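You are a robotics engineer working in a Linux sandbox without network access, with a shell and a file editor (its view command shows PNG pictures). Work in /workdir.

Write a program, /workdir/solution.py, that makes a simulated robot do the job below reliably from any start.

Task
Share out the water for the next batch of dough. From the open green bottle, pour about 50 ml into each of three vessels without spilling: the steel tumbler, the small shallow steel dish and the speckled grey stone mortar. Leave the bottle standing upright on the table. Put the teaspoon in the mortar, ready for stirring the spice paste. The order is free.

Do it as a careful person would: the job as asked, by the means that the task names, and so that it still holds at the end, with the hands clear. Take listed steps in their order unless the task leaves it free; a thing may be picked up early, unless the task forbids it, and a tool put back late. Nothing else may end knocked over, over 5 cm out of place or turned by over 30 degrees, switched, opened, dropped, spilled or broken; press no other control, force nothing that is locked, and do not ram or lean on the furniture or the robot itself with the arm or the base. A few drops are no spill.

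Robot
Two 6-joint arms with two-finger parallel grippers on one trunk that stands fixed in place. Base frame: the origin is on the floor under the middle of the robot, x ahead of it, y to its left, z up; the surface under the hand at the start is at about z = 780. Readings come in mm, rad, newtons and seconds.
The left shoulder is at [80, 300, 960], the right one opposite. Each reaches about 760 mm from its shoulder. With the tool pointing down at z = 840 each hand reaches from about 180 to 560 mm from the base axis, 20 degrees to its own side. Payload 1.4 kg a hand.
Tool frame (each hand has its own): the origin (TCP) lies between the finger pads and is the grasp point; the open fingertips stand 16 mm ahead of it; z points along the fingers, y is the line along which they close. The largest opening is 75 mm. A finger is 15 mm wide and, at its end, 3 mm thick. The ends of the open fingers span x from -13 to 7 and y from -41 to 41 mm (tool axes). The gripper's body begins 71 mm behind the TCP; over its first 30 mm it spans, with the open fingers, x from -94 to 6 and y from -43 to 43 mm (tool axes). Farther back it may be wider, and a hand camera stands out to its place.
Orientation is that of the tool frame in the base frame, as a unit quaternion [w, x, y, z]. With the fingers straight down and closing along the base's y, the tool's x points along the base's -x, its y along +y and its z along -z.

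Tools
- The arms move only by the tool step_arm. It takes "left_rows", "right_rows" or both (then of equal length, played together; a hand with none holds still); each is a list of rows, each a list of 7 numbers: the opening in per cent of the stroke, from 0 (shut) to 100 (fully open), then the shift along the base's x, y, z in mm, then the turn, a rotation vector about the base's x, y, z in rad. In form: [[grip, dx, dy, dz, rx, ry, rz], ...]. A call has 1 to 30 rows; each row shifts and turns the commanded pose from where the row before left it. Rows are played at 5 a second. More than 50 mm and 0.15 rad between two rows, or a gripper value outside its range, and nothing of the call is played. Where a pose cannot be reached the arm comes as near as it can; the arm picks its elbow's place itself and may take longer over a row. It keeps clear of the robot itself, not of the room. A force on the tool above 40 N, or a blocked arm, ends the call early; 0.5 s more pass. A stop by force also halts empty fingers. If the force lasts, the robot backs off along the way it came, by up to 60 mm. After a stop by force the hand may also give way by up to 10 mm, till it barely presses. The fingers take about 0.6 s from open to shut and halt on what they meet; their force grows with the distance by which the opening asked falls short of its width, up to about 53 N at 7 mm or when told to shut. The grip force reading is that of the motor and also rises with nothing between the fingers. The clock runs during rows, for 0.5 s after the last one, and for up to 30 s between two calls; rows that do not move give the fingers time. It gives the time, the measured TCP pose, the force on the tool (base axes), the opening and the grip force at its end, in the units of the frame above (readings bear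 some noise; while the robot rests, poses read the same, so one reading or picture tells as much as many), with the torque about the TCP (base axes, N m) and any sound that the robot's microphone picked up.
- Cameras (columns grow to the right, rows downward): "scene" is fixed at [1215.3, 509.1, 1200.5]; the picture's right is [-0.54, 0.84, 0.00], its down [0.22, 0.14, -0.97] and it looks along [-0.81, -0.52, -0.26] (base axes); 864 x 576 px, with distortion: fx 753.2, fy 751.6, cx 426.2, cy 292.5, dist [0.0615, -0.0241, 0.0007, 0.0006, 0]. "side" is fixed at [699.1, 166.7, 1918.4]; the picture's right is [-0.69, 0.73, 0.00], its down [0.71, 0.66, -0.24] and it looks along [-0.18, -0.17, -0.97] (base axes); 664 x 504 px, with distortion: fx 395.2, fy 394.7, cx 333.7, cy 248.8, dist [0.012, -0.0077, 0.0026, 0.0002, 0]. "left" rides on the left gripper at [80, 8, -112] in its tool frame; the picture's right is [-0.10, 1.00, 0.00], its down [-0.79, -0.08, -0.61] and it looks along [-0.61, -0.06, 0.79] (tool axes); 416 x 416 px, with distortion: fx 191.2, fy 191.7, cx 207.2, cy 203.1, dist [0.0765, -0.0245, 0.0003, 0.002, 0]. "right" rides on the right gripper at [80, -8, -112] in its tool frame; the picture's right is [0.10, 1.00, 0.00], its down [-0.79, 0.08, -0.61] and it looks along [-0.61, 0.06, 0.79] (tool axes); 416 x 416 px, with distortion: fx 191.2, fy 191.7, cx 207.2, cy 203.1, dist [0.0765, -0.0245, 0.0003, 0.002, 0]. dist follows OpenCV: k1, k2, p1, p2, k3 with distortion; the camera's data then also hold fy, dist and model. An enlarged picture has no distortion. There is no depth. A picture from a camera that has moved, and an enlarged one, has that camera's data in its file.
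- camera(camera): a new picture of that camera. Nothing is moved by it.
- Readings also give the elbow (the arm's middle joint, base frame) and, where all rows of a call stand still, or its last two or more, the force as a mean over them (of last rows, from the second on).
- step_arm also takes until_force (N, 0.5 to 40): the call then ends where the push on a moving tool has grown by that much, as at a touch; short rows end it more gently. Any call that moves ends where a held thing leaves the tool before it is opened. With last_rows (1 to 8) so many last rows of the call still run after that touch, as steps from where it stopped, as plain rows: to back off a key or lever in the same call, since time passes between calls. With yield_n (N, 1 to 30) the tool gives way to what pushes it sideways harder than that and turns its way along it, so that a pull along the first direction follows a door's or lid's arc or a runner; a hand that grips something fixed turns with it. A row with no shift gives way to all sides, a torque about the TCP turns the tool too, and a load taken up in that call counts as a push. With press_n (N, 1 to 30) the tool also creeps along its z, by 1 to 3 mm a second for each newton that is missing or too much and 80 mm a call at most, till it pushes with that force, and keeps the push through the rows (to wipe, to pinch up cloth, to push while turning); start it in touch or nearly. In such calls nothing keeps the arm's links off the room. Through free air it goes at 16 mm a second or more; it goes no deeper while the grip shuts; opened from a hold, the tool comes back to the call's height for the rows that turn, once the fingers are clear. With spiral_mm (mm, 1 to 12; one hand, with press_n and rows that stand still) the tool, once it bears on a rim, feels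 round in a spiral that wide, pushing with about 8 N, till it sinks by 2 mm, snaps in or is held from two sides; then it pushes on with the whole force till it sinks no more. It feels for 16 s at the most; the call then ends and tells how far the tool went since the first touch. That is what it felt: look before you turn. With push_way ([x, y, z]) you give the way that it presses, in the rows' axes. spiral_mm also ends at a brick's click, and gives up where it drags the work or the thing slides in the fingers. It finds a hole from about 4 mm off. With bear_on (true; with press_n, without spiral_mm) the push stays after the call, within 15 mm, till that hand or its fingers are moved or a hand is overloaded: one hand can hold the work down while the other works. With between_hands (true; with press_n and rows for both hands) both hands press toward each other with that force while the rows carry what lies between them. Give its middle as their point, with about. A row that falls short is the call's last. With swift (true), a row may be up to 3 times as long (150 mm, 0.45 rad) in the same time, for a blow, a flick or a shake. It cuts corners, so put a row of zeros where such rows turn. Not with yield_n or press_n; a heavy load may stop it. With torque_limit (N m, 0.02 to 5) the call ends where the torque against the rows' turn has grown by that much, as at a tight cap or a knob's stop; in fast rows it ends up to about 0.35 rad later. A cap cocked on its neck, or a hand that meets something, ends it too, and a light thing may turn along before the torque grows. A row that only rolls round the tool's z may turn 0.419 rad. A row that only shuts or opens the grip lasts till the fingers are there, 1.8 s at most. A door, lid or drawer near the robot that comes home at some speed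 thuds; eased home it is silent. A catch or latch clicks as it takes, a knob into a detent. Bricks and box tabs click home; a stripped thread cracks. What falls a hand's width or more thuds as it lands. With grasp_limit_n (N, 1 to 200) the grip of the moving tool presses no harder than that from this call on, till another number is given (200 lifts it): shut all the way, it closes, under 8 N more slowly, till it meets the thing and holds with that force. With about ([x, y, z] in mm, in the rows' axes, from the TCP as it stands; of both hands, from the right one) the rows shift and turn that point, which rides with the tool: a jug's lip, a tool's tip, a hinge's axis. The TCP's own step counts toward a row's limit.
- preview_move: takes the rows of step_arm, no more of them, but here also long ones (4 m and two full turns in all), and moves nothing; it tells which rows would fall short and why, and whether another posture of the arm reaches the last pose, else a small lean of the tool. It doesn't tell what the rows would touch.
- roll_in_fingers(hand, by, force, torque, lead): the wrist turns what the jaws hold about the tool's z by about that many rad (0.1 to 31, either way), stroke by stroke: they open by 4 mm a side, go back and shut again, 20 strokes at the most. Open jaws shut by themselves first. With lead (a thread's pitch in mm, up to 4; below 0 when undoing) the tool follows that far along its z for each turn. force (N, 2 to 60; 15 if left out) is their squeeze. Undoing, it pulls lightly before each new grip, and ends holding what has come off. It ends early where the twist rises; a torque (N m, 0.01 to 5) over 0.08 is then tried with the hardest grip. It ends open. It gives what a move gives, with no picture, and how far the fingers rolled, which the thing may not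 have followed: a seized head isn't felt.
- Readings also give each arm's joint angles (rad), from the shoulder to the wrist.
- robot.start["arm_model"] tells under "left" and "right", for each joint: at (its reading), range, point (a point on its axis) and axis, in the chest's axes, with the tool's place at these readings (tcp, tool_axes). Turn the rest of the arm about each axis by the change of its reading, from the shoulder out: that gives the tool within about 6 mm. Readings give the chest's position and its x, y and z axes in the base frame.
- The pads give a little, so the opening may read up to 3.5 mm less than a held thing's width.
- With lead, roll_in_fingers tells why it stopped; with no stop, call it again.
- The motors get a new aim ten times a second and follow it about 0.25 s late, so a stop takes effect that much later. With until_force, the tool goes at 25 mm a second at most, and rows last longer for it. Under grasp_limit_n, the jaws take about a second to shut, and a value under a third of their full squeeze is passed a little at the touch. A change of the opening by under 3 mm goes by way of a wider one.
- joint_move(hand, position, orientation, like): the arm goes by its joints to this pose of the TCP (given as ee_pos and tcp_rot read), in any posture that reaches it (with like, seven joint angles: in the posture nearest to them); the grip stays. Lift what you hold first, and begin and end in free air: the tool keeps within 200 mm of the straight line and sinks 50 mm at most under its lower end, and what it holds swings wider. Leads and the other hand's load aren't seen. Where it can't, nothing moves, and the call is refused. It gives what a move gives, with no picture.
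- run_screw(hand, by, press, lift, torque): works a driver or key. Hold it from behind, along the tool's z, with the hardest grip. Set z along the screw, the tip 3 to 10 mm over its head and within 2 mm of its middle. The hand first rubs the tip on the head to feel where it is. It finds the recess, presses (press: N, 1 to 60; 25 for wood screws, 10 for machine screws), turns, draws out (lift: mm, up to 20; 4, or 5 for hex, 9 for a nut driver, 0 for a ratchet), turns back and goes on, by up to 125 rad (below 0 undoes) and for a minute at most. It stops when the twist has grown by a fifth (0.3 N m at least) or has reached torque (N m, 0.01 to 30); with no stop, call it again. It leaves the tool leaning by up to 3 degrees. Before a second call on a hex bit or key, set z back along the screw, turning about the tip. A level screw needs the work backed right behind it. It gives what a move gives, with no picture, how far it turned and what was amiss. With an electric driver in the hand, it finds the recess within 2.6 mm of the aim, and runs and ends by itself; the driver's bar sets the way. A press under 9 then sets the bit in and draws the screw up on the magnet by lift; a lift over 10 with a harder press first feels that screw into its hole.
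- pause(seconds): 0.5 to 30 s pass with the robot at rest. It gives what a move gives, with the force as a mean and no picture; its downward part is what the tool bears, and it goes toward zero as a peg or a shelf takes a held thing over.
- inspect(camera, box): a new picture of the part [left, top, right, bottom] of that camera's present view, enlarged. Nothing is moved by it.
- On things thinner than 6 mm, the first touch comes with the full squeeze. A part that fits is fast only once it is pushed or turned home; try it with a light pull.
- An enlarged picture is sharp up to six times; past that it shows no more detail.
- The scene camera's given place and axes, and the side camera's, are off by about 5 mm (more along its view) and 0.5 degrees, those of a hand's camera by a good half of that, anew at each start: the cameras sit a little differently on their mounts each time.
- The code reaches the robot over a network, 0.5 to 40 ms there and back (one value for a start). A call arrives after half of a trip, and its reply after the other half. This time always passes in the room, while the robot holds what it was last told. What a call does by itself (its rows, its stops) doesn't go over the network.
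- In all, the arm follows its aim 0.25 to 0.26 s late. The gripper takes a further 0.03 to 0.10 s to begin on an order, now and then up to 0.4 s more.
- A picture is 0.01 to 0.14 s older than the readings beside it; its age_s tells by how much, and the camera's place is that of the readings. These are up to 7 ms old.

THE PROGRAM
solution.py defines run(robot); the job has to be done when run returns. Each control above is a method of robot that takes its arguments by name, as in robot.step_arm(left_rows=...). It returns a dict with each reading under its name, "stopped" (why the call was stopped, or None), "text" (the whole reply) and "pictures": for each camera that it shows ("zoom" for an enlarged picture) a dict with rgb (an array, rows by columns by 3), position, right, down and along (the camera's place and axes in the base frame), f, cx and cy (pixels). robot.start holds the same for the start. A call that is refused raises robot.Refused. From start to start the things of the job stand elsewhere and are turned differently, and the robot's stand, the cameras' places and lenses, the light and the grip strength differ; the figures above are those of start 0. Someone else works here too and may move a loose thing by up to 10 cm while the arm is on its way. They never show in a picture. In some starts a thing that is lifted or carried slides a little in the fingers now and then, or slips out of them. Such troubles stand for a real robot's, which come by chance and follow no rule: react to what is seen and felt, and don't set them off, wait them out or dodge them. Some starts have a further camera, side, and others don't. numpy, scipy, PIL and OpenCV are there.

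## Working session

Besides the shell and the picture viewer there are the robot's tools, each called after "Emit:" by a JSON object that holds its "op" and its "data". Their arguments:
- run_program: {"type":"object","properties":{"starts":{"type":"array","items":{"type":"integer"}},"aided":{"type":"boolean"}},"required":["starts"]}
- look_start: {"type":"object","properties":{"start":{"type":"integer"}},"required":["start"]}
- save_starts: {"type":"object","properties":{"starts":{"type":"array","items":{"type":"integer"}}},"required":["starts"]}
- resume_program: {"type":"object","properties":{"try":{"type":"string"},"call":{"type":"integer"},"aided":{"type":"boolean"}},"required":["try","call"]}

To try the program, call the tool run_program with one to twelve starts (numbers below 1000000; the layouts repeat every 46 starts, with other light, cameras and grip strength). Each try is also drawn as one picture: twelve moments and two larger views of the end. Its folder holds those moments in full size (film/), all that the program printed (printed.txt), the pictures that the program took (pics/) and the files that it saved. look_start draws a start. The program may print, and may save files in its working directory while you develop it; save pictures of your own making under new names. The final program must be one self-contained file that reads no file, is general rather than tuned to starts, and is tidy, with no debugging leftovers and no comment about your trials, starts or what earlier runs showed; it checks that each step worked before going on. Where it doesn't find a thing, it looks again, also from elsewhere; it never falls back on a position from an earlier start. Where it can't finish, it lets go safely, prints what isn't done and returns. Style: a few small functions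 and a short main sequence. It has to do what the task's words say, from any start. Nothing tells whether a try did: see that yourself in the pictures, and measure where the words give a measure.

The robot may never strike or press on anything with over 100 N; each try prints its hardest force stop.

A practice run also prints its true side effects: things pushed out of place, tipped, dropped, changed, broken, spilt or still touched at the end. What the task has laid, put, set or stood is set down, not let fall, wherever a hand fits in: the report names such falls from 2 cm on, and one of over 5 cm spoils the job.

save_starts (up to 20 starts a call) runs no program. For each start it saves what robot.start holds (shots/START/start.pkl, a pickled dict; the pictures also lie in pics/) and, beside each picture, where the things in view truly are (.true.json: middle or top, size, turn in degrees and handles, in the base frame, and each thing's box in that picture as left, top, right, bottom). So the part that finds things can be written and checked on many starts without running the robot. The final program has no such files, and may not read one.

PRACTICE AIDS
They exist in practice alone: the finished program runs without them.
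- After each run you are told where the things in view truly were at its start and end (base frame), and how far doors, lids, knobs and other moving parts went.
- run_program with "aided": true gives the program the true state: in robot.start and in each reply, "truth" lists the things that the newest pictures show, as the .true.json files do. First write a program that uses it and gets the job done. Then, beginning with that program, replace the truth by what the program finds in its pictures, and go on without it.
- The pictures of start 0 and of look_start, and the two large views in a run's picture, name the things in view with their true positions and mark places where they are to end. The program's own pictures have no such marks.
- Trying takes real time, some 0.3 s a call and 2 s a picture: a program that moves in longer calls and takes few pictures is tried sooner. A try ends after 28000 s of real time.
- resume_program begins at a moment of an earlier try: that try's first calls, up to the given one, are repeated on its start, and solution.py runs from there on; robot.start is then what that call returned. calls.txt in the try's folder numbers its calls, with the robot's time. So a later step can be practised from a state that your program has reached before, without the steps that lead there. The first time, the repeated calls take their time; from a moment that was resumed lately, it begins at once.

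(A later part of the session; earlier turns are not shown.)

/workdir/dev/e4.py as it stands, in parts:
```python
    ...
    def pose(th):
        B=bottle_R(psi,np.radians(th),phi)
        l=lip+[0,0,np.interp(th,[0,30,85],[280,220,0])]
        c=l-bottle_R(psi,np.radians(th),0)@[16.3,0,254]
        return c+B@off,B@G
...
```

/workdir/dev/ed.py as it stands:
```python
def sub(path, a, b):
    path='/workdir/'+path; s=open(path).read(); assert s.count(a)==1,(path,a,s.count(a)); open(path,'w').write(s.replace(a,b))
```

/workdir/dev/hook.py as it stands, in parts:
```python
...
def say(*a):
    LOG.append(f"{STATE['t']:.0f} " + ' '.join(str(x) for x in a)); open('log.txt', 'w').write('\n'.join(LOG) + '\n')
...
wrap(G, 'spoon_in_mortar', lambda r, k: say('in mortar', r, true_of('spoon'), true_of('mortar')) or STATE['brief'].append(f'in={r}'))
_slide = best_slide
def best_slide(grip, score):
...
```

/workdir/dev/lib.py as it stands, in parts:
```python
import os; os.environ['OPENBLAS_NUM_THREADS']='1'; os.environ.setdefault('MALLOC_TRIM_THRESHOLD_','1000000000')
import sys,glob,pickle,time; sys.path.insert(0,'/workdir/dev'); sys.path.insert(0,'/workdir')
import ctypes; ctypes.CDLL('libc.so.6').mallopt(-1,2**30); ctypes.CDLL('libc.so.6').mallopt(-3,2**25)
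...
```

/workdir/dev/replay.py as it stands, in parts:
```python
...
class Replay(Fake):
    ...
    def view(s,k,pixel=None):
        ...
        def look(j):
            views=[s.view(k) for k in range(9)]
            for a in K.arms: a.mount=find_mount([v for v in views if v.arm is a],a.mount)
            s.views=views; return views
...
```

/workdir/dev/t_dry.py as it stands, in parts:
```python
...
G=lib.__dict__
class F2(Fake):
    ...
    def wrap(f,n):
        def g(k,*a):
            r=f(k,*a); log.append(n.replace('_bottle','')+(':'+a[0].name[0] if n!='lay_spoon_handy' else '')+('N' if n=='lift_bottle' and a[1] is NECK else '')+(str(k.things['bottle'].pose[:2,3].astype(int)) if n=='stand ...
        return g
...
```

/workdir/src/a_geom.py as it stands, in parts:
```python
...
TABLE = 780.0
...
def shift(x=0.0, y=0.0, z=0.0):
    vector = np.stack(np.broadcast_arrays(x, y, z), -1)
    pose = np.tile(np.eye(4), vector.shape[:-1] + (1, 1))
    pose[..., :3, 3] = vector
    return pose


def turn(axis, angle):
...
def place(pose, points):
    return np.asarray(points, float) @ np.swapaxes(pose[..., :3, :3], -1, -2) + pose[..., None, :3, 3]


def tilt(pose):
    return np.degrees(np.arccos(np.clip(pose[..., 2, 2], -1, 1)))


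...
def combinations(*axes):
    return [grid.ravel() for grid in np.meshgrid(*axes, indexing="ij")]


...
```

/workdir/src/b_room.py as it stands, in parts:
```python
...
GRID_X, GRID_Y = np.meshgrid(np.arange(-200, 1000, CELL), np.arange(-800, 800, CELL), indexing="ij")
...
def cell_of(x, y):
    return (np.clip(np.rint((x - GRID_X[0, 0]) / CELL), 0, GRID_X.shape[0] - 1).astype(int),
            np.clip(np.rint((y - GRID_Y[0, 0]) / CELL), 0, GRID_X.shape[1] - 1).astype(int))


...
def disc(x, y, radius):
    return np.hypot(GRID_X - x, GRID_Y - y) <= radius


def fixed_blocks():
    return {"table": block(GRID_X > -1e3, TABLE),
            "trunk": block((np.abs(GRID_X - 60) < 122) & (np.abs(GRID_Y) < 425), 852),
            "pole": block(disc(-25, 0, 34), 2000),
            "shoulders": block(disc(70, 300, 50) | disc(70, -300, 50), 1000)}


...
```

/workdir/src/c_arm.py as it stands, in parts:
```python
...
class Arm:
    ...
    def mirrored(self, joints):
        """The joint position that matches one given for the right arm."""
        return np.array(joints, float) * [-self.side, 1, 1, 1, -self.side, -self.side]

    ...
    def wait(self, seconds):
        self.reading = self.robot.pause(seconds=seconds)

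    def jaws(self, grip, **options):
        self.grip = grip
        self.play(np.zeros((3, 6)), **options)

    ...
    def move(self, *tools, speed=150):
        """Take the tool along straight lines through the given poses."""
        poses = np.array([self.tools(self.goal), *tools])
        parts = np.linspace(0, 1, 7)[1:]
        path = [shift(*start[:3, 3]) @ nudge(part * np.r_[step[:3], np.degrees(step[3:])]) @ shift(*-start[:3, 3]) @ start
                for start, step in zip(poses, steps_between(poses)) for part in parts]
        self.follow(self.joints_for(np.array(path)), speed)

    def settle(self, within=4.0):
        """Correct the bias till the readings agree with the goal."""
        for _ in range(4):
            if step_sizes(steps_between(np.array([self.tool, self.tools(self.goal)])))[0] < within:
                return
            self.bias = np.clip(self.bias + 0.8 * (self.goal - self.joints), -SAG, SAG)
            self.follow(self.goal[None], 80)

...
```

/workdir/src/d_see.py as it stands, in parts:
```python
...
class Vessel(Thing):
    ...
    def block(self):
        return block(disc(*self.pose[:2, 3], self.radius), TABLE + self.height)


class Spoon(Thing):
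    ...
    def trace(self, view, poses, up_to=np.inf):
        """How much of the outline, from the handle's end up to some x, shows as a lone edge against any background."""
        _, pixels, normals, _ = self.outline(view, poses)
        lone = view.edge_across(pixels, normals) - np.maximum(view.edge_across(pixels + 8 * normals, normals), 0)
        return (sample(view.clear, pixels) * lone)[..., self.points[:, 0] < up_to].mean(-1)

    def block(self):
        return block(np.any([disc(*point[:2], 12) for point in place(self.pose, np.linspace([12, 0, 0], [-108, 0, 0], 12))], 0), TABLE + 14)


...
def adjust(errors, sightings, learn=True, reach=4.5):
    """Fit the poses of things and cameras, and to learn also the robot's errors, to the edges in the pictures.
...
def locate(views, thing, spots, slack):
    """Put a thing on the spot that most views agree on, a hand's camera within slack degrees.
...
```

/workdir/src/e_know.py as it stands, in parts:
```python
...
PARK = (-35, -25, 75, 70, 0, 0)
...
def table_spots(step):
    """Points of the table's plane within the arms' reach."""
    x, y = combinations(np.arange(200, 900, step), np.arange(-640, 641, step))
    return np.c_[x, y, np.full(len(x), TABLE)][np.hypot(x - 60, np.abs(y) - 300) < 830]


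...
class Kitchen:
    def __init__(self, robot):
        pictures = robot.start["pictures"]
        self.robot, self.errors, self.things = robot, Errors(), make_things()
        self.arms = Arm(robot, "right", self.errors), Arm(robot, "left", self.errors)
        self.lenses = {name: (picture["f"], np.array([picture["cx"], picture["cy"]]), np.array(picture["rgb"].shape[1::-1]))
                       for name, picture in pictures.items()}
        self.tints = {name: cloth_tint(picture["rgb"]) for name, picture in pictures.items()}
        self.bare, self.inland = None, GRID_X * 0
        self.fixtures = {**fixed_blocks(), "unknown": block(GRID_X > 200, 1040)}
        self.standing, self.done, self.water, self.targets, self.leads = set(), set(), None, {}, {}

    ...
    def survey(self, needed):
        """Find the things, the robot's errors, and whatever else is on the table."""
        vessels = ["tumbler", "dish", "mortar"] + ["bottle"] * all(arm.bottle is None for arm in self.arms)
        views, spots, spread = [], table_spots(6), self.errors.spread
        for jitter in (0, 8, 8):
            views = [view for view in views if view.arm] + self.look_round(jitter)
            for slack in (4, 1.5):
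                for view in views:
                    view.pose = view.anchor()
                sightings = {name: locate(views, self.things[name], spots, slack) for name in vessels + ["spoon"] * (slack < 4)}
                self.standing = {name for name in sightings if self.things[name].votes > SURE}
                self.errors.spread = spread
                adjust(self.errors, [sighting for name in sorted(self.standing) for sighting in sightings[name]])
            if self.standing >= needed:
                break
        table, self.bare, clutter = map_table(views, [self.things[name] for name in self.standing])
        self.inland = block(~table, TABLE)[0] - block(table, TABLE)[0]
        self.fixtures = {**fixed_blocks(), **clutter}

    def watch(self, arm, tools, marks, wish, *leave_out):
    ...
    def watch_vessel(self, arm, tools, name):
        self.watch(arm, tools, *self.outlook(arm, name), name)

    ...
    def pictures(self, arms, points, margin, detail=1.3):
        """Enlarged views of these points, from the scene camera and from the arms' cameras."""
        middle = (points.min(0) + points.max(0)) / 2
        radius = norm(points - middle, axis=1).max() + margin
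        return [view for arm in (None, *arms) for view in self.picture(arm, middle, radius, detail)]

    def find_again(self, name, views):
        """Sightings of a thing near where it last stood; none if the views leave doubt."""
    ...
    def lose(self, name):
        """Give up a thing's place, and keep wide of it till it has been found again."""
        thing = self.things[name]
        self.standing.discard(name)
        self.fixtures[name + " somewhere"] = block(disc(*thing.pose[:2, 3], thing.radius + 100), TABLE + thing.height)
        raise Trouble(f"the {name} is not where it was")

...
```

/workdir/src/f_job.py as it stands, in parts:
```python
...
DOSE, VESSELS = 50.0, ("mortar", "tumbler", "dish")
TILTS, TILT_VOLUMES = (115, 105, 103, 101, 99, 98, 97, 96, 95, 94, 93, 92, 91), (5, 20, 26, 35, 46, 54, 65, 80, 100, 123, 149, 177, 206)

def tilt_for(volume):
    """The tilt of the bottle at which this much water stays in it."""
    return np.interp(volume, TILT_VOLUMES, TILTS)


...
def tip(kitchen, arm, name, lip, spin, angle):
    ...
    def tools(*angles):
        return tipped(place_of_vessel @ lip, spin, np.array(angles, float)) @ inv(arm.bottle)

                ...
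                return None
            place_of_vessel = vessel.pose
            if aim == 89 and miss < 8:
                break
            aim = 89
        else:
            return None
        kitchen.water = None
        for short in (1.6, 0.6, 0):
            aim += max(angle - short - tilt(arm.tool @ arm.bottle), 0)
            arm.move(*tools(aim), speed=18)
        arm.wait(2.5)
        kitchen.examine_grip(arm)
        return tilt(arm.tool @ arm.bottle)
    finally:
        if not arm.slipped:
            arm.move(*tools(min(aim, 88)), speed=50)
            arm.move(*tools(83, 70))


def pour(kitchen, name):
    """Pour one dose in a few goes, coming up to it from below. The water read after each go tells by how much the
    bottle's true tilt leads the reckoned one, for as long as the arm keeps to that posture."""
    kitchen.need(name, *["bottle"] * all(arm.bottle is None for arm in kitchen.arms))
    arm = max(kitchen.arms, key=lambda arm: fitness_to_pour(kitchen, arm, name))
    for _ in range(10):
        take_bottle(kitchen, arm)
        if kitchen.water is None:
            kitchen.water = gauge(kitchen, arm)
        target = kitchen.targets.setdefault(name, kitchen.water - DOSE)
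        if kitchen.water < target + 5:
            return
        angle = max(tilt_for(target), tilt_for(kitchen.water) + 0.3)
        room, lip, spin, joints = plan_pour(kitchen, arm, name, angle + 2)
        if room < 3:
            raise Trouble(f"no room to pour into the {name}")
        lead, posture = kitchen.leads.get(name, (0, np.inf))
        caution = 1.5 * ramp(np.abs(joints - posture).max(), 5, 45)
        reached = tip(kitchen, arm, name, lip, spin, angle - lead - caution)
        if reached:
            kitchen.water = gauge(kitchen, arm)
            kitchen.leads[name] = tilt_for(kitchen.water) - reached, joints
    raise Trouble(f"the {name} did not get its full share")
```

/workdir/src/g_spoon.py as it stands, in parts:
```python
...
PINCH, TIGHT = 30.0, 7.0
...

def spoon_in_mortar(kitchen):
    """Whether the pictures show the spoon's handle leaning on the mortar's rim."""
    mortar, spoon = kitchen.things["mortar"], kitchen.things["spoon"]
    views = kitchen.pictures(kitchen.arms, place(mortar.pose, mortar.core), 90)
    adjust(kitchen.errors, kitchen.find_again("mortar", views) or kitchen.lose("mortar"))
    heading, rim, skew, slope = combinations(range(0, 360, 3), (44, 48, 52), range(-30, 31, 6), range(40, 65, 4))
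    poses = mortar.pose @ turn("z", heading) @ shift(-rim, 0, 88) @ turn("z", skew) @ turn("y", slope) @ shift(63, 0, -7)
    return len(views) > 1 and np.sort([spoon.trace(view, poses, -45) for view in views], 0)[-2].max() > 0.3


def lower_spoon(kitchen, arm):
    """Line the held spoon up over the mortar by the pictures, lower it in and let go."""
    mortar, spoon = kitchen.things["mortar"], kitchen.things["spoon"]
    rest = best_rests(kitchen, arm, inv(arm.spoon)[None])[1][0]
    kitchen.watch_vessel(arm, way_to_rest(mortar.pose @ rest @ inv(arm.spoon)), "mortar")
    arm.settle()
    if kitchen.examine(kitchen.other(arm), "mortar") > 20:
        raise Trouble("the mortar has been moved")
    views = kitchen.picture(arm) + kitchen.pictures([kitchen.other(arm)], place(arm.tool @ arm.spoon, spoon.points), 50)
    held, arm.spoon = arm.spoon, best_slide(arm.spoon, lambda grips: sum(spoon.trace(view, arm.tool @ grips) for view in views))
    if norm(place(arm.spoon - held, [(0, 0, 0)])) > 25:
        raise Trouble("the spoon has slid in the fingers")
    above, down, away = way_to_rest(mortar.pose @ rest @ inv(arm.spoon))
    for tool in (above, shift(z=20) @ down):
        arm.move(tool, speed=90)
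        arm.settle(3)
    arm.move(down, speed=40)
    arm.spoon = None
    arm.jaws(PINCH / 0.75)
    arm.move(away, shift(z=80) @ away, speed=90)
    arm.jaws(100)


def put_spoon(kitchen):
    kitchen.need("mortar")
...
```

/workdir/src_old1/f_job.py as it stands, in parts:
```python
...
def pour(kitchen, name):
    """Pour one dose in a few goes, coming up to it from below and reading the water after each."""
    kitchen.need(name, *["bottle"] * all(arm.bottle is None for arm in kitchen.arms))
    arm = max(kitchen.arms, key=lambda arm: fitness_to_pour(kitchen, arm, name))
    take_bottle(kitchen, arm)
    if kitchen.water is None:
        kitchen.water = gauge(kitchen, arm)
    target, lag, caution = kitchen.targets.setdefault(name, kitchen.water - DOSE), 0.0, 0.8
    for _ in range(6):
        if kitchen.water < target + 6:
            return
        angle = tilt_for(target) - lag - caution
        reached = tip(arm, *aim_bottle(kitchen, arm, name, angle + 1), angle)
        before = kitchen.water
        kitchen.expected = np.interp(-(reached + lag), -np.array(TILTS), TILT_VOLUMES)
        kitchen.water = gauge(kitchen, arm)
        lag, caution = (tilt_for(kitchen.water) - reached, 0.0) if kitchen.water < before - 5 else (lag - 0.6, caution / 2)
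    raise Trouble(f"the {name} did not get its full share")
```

```bash
cd /workdir && cat > dev/e8.py <<'EOF'
import sys; sys.path.insert(0,'/workdir/dev')
from ed import sub
sub('src/f_job.py','''TILTS, TILT_VOLUMES = (115, 105, 103, 101, 99, 98, 97, 96, 95, 94, 93, 92, 91), (5, 20, 26, 35, 46, 54, 65, 80, 100, 123, 149, 177, 206)''',
'''TILTS = (115, 105, 101.8, 100.3, 98.8, 97.5, 96.4, 95.6, 94.8, 93.95, 93, 91.9, 90.9)
TILT_VOLUMES = (5, 18, 27, 35, 45, 54, 65, 80, 100, 123, 150, 178, 206)''')
sub('src/f_job.py','''        for short in (1.6, 0.6, 0):
            aim += max(angle - short - tilt(arm.tool @ arm.bottle), 0)
            arm.move(*tools(aim), speed=18)
        arm.wait(2.5)
''','''        for short in (1.8, 1, 0.5, 0.25, 0.1, 0):
            aim += max(angle - short - tilt(arm.tool @ arm.bottle), 0)
            arm.move(*tools(aim), speed=18)
        arm.wait(2)
''')
sub('src/f_job.py','''        if kitchen.water < target + 5:
            return
        angle = max(tilt_for(target), tilt_for(kitchen.water) + 0.3)''','''        if kitchen.water < target + 6:
            return
        angle = max(tilt_for(target + 3), tilt_for(kitchen.water) + 0.25)''')
sub('src/g_spoon.py','''    arm.move(down, speed=40)
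    arm.spoon = None
    arm.jaws(PINCH / 0.75)
    arm.move(away, shift(z=80) @ away, speed=90)
    arm.jaws(100)
''','''    arm.move(down, speed=40)
    arm.settle()
    arm.spoon = None
    arm.jaws(PINCH / 0.75)
    arm.move(away, above, speed=90)
    arm.jaws(100)
    kitchen.fixtures["spoon's handle"] = block(disc(*mortar.pose[:2, 3], 90), TABLE + 125)
''')
sub('src/g_spoon.py','''def spoon_in_mortar(kitchen):
    """Whether the pictures show the spoon's handle leaning on the mortar's rim."""
    mortar, spoon = kitchen.things["mortar"], kitchen.things["spoon"]
    views = kitchen.pictures(kitchen.arms, place(mortar.pose, mortar.core), 90)
    adjust(kitchen.errors, kitchen.find_again("mortar", views) or kitchen.lose("mortar"))
    heading, rim, skew, slope = combinations(range(0, 360, 3), (44, 48, 52), range(-30, 31, 6), range(40, 65, 4))
    poses = mortar.pose @ turn("z", heading) @ shift(-rim, 0, 88) @ turn("z", skew) @ turn("y", slope) @ shift(63, 0, -7)
    return len(views) > 1 and np.sort([spoon.trace(view, poses, -45) for view in views], 0)[-2].max() > 0.3
''','''def spoon_in_mortar(kitchen):
    """Whether two cameras show the spoon's handle leaning on the mortar's rim. If need be, each hand takes a better look."""
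    mortar, spoon, views = kitchen.things["mortar"], kitchen.things["spoon"], {}
    heading, rim, skew, slope = combinations(range(0, 360, 3), (44, 48, 52), range(-30, 31, 6), range(40, 65, 4))
    leans = turn("z", heading) @ shift(-rim, 0, 88) @ turn("z", skew) @ turn("y", slope) @ shift(63, 0, -7)
    for idle in (None, *kitchen.arms):
        if idle:
            kitchen.watch_vessel(idle, idle.tools(idle.mirrored(PARK))[None], "mortar")
        watchers = [arm for arm in kitchen.arms if arm is not idle]
        views.update({view.arm: view for view in kitchen.pictures(watchers, place(mortar.pose, mortar.core), 90)})
        adjust(kitchen.errors, kitchen.find_again("mortar", views.values()) or kitchen.lose("mortar"))
        if len(views) > 1 and np.sort([spoon.trace(view, mortar.pose @ leans, -45) for view in views.values()], 0)[-2].max() > 0.3:
            return True
    return False
''')
sub('src/e_know.py','''        self.bare, self.inland = None, GRID_X * 0
''','''        self.bare, self.inland, self.covered = None, GRID_X * 0, GRID_X > 1e3
''')
sub('src/e_know.py','''        views, spots, spread = [], table_spots(6), self.errors.spread
''','''        views, spread, spots = [], self.errors.spread, dict.fromkeys(self.things, table_spots(6))
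        spots["spoon"] = spots["spoon"][~self.covered[cell_of(*spots["spoon"].T[:2])]]
''')
sub('src/e_know.py','''locate(views, self.things[name], spots, slack) for''','''locate(views, self.things[name], spots[name], slack) for''')
sub('src/e_know.py','''        self.fixtures = {**fixed_blocks(), **clutter}
''','''        self.fixtures, self.covered = {**fixed_blocks(), **clutter}, clutter["clutter up to 58"][0] == 0
''')
sub('dev/hook.py','''_slide = best_slide''','''wrap(Arm, 'move', lambda r, arm, *t, speed=0: speed == 18 and say(f'    tilt {tilt(arm.tool @ arm.bottle):.2f} aim {tilt(t[0] @ arm.bottle):.2f}'))
wrap(Arm, 'wait', lambda r, arm, s: arm.bottle is not None and say(f'    waited {tilt(arm.tool @ arm.bottle):.2f}'))
_slide = best_slide''')
EOF
python3 dev/e8.py && sh build.sh dev/hook.py && cat dev/t_dry.py && cat dev/fake.py | head -80
```

```text
1495 solution.py
import lib, t_plan
from t_plan import *
G=lib.__dict__
class F2(Fake):
    def step_arm(s,left_rows=None,right_rows=None,**kw):
        super().step_arm(left_rows,right_rows)
        for h,rows in(('left',left_rows),('right',right_rows)):
            if rows:
                g=rows[-1][0]
                if g>0: s.r[h+'_opening']=g*.75
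                elif 'grasp_limit_n' in kw: z=s.r[h+'_ee_pos'][2]-780; s.r[h+'_opening']=6 if z<50 else 70 if z<200 else 32
                a=[a for a in K.arms if a.name==h][0]; a.reading=s.r
                o=K.other(a); b=a.loaded_balls(a.joints); g=gap_between(b,o.loaded_balls(o.joints))
                if g<20: import traceback; print(h,round(g),[f.name for f in traceback.extract_stack()][-7:-1],a.tool[:3,3],K.other(a).tool[:3,3],K.other(a).joints)
                s.low=min(s.low,g); s.n+=1
        s.r['stopped']=None
        return s.r
t_plan.Fake=F2
Kitchen.picture=lambda *a,**k:[]
Kitchen.examine=lambda *a:0.
def eg(k,arm,*a,**kw): k.true=min(k.true,np.interp(-tilt(arm.tool@arm.bottle),-np.array(TILTS),TILT_VOLUMES))
Kitchen.examine_grip=eg; Kitchen.true=181
Kitchen.pictures=lambda k,*a,**kw:[0,0] if kw else []
G['water_level']=lambda k,*a:np.interp(k.true,LEVEL_VOLUMES,LEVELS)
G['best_slide']=lambda g,s:g
G['spoon_in_mortar']=lambda *a:True
log=[]
_f=Arm.follow
def fo(a,path,speed=150):
    if a.loaded:
        p=a.tools(blend(np.vstack([a.goal,path]),np.linspace(0,len(path),30)))[:,:3,3]; k='spoon' if a.spoon is not None else 'bottle'
        h,e=STAT.get(k,(0,999)); STAT[k]=(max(h,int(p[:,2].max()-TABLE)),min(e,int(K.inland[cell_of(p[:,0],p[:,1])].min())))
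    _f(a,path,speed)
Arm.follow=fo; STAT={}
for n in('lift_bottle','stand_bottle','lift_spoon','lay_spoon_handy'):
    def wrap(f,n):
        def g(k,*a):
            r=f(k,*a); log.append(n.replace('_bottle','')+(':'+a[0].name[0] if n!='lay_spoon_handy' else '')+('N' if n=='lift_bottle' and a[1] is NECK else '')+(str(k.things['bottle'].pose[:2,3].astype(int)) if n=='stand_bottle' else '')); return r
        return g
    G[n]=wrap(G[n],n)
for s in [int(x) for x in sys.argv[1:]] or range(36):
    K=kitchen_for(s); K.robot.low=999; K.robot.n=0; t0=time.time(); log.clear(); STAT.clear()
    G['Kitchen']=lambda r:K
    G['run'](K.robot); print(s,f'sim {K.robot.t:.0f}s calls {K.robot.n} cpu {time.time()-t0:.0f} gap {K.robot.low:.0f}',STAT,*log,flush=True)
"""A kinematic stand-in for the robot, to test planning offline."""
import pickle,numpy as np
from scipy.spatial.transform import Rotation as Rot
class Fake:
    Refused=RuntimeError
    def __init__(s,start):
        s.start=pickle.load(open(f'/workdir/shots/{start}/start.pkl','rb')); s.r={k:v for k,v in s.start.items() if k!='pictures'}; s.t=0; s.trace=[]
    def step_arm(s,left_rows=None,right_rows=None,**kw):
        s.r=dict(s.r)
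        for h,rows in(('left',left_rows),('right',right_rows)):
            if not rows: continue
            assert len(rows)<=30
            p=np.array(s.r[h+'_ee_pos'],float); q=s.r[h+'_tcp_rot']; R=Rot.from_quat([*q[1:],q[0]])
            for r in rows:
                assert np.linalg.norm(r[1:4])<=50 and np.linalg.norm(r[4:])<=.15,r
                p=p+r[1:4]; R=Rot.from_rotvec(r[4:])*R
            q=R.as_quat(); s.r[h+'_ee_pos']=p; s.r[h+'_tcp_rot']=[q[3],*q[:3]]; s.t+=len(rows)*.2+.5
        s.r['t']=s.t
        return s.r
    def pause(s,seconds): s.t+=seconds; s.r=dict(s.r,t=s.t); return s.r
```

```bash
cd /workdir && python3 - <<'EOF'
import sys; sys.path.insert(0,'dev')
from ed import sub
sub('dev/t_dry.py',"G['spoon_in_mortar']=lambda *a:True","""def sim(k):
    for idle in k.arms: k.watch_vessel(idle, idle.tools(idle.mirrored(PARK))[None], "mortar")
    return True
G['spoon_in_mortar']=sim""")
EOF
(python3 dev/t_dry.py $(seq 0 17) > /tmp/d1.txt 2>&1 &  python3 dev/t_dry.py $(seq 18 35) > /tmp/d2.txt 2>&1; wait); cat /tmp/d1.txt /tmp/d2.txt | cut -c1-220
```

```text
0 sim 251s calls 151 cpu 31 gap 60 {'bottle': (376, 4), 'spoon': (234, 52)} lift:rN stand:r[ 440 -255] lift:r stand:r[368 200] lift_spoon:r
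1 sim 246s calls 131 cpu 29 gap 53 {'bottle': (322, 40), 'spoon': (231, 40)} lift:l stand:l[512 151] lift_spoon:r
2 sim 250s calls 150 cpu 32 gap 60 {'bottle': (322, -45), 'spoon': (414, 42)} lift:r stand:r[416 128] lift_spoon:r lay_spoon_handy lift_spoon:r
3 sim 234s calls 131 cpu 27 gap 61 {'bottle': (322, -76), 'spoon': (237, 60)} lift:r stand:r[535   8] lift_spoon:r
4 sim 251s calls 149 cpu 24 gap 100 {'bottle': (378, -84), 'spoon': (242, 60)} lift:rN stand:r[ 415 -160] lift:r stand:r[ 512 -135] lift_spoon:r
5 sim 226s calls 131 cpu 20 gap 61 {'bottle': (322, -92), 'spoon': (219, -4)} lift:r stand:r[ 583 -303] lift_spoon:r
6 sim 224s calls 131 cpu 20 gap 100 {'bottle': (322, 68), 'spoon': (248, 48)} lift:r stand:r[ 512 -135] lift_spoon:r
7 sim 252s calls 132 cpu 21 gap 46 {'bottle': (322, 52), 'spoon': (235, 24)} lift:l stand:l[464 151] lift_spoon:r
8 sim 219s calls 131 cpu 20 gap 60 {'bottle': (322, 60), 'spoon': (224, 60)} lift:r stand:r[559 -88] lift_spoon:r
9 sim 226s calls 130 cpu 25 gap 60 {'bottle': (322, -72), 'spoon': (221, 88)} lift:r stand:r[416 151] lift_spoon:r
10 sim 236s calls 133 cpu 22 gap 49 {'bottle': (322, 124), 'spoon': (239, 96)} lift:l stand:l[464 200] lift_spoon:r
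11 sim 225s calls 131 cpu 22 gap 98 {'bottle': (322, -48), 'spoon': (222, 56)} lift:r stand:r[608 -64] lift_spoon:r
12 sim 256s calls 135 cpu 21 gap 57 {'bottle': (322, -72), 'spoon': (233, 44)} lift:r stand:r[320 224] lift_spoon:r
13 sim 252s calls 149 cpu 20 gap 100 {'bottle': (376, -60), 'spoon': (216, 4)} lift:rN stand:r[ 463 -279] lift:r stand:r[ 607 -160] lift_spoon:r
14 sim 219s calls 131 cpu 19 gap 60 {'bottle': (322, -40), 'spoon': (262, 56)} lift:r stand:r[512 -39] lift_spoon:r
15 sim 218s calls 131 cpu 18 gap 99 {'bottle': (322, 28), 'spoon': (235, 108)} lift:r stand:r[ 559 -184] lift_spoon:r
16 sim 217s calls 130 cpu 21 gap 60 {'bottle': (322, 36), 'spoon': (242, 48)} lift:r stand:r[415 104] lift_spoon:r
17 sim 254s calls 150 cpu 24 gap 101 {'bottle': (376, 130), 'spoon': (263, -11)} lift:lN stand:l[416 151] lift:l stand:l[560 247] lift_spoon:r
18 sim 264s calls 150 cpu 34 gap 57 {'bottle': (322, 68), 'spoon': (241, 28)} lift:l stand:l[487 247] lift_spoon:r lay_spoon_handy lift_spoon:r
19 sim 228s calls 131 cpu 29 gap 99 {'bottle': (322, -108), 'spoon': (244, 48)} lift:r stand:r[ 656 -159] lift_spoon:r
20 sim 234s calls 132 cpu 31 gap 99 {'bottle': (322, -96), 'spoon': (240, 100)} lift:r stand:r[ 511 -136] lift_spoon:r
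21 sim 222s calls 131 cpu 25 gap 100 {'bottle': (322, -44), 'spoon': (245, 136)} lift:r stand:r[464 128] lift_spoon:r
22 sim 224s calls 132 cpu 23 gap 60 {'bottle': (322, -12), 'spoon': (255, 52)} lift:r stand:r[535 -87] lift_spoon:r
23 sim 244s calls 149 cpu 21 gap 57 {'bottle': (376, 52), 'spoon': (258, 52)} lift:rN stand:r[ 440 -135] lift:r stand:r[511 -39] lift_spoon:r
24 sim 248s calls 149 cpu 21 gap 57 {'bottle': (376, 12), 'spoon': (235, 16)} lift:rN stand:r[ 367 -159] lift:r stand:r[584 -39] lift_spoon:r
25 sim 216s calls 131 cpu 21 gap 60 {'bottle': (322, 116), 'spoon': (241, 40)} lift:r stand:r[392 128] lift_spoon:r
26 sim 225s calls 131 cpu 22 gap 60 {'bottle': (322, -96), 'spoon': (265, 60)} lift:r stand:r[ 559 -279] lift_spoon:r
27 sim 224s calls 131 cpu 24 gap 58 {'bottle': (322, -100), 'spoon': (243, 28)} lift:r stand:r[367 224] lift_spoon:r
28 sim 273s calls 167 cpu 23 gap 51 {'bottle': (376, -32), 'spoon': (246, 32)} lift:rN stand:r[ 464 -279] lift:r stand:r[559   8] lift_spoon:r lay_spoon_handy lift_spoon:r
29 sim 234s calls 131 cpu 20 gap 97 {'bottle': (322, -64), 'spoon': (250, 8)} lift:r stand:r[ 511 -135] lift_spoon:r
30 sim 222s calls 131 cpu 21 gap 59 {'bottle': (322, -12), 'spoon': (245, 40)} lift:r stand:r[ 512 -135] lift_spoon:r
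31 sim 230s calls 131 cpu 19 gap 93 {'bottle': (322, -112), 'spoon': (252, 88)} lift:r stand:r[ 608 -135] lift_spoon:r
32 sim 229s calls 132 cpu 20 gap 60 {'bottle': (322, 40), 'spoon': (239, 124)} lift:r stand:r[488 -40] lift_spoon:r
33 sim 255s calls 149 cpu 20 gap 99 {'bottle': (322, -48), 'spoon': (244, 32)} lift:r stand:r[ 656 -208] lift_spoon:r lay_spoon_handy lift_spoon:r
34 sim 224s calls 130 cpu 20 gap 60 {'bottle': (322, -48), 'spoon': (258, 136)} lift:r stand:r[511 -39] lift_spoon:r
35 sim 227s calls 130 cpu 21 gap 59 {'bottle': (322, -84), 'spoon': (272, 60)} lift:r stand:r[ 560 -207] lift_spoon:r
```

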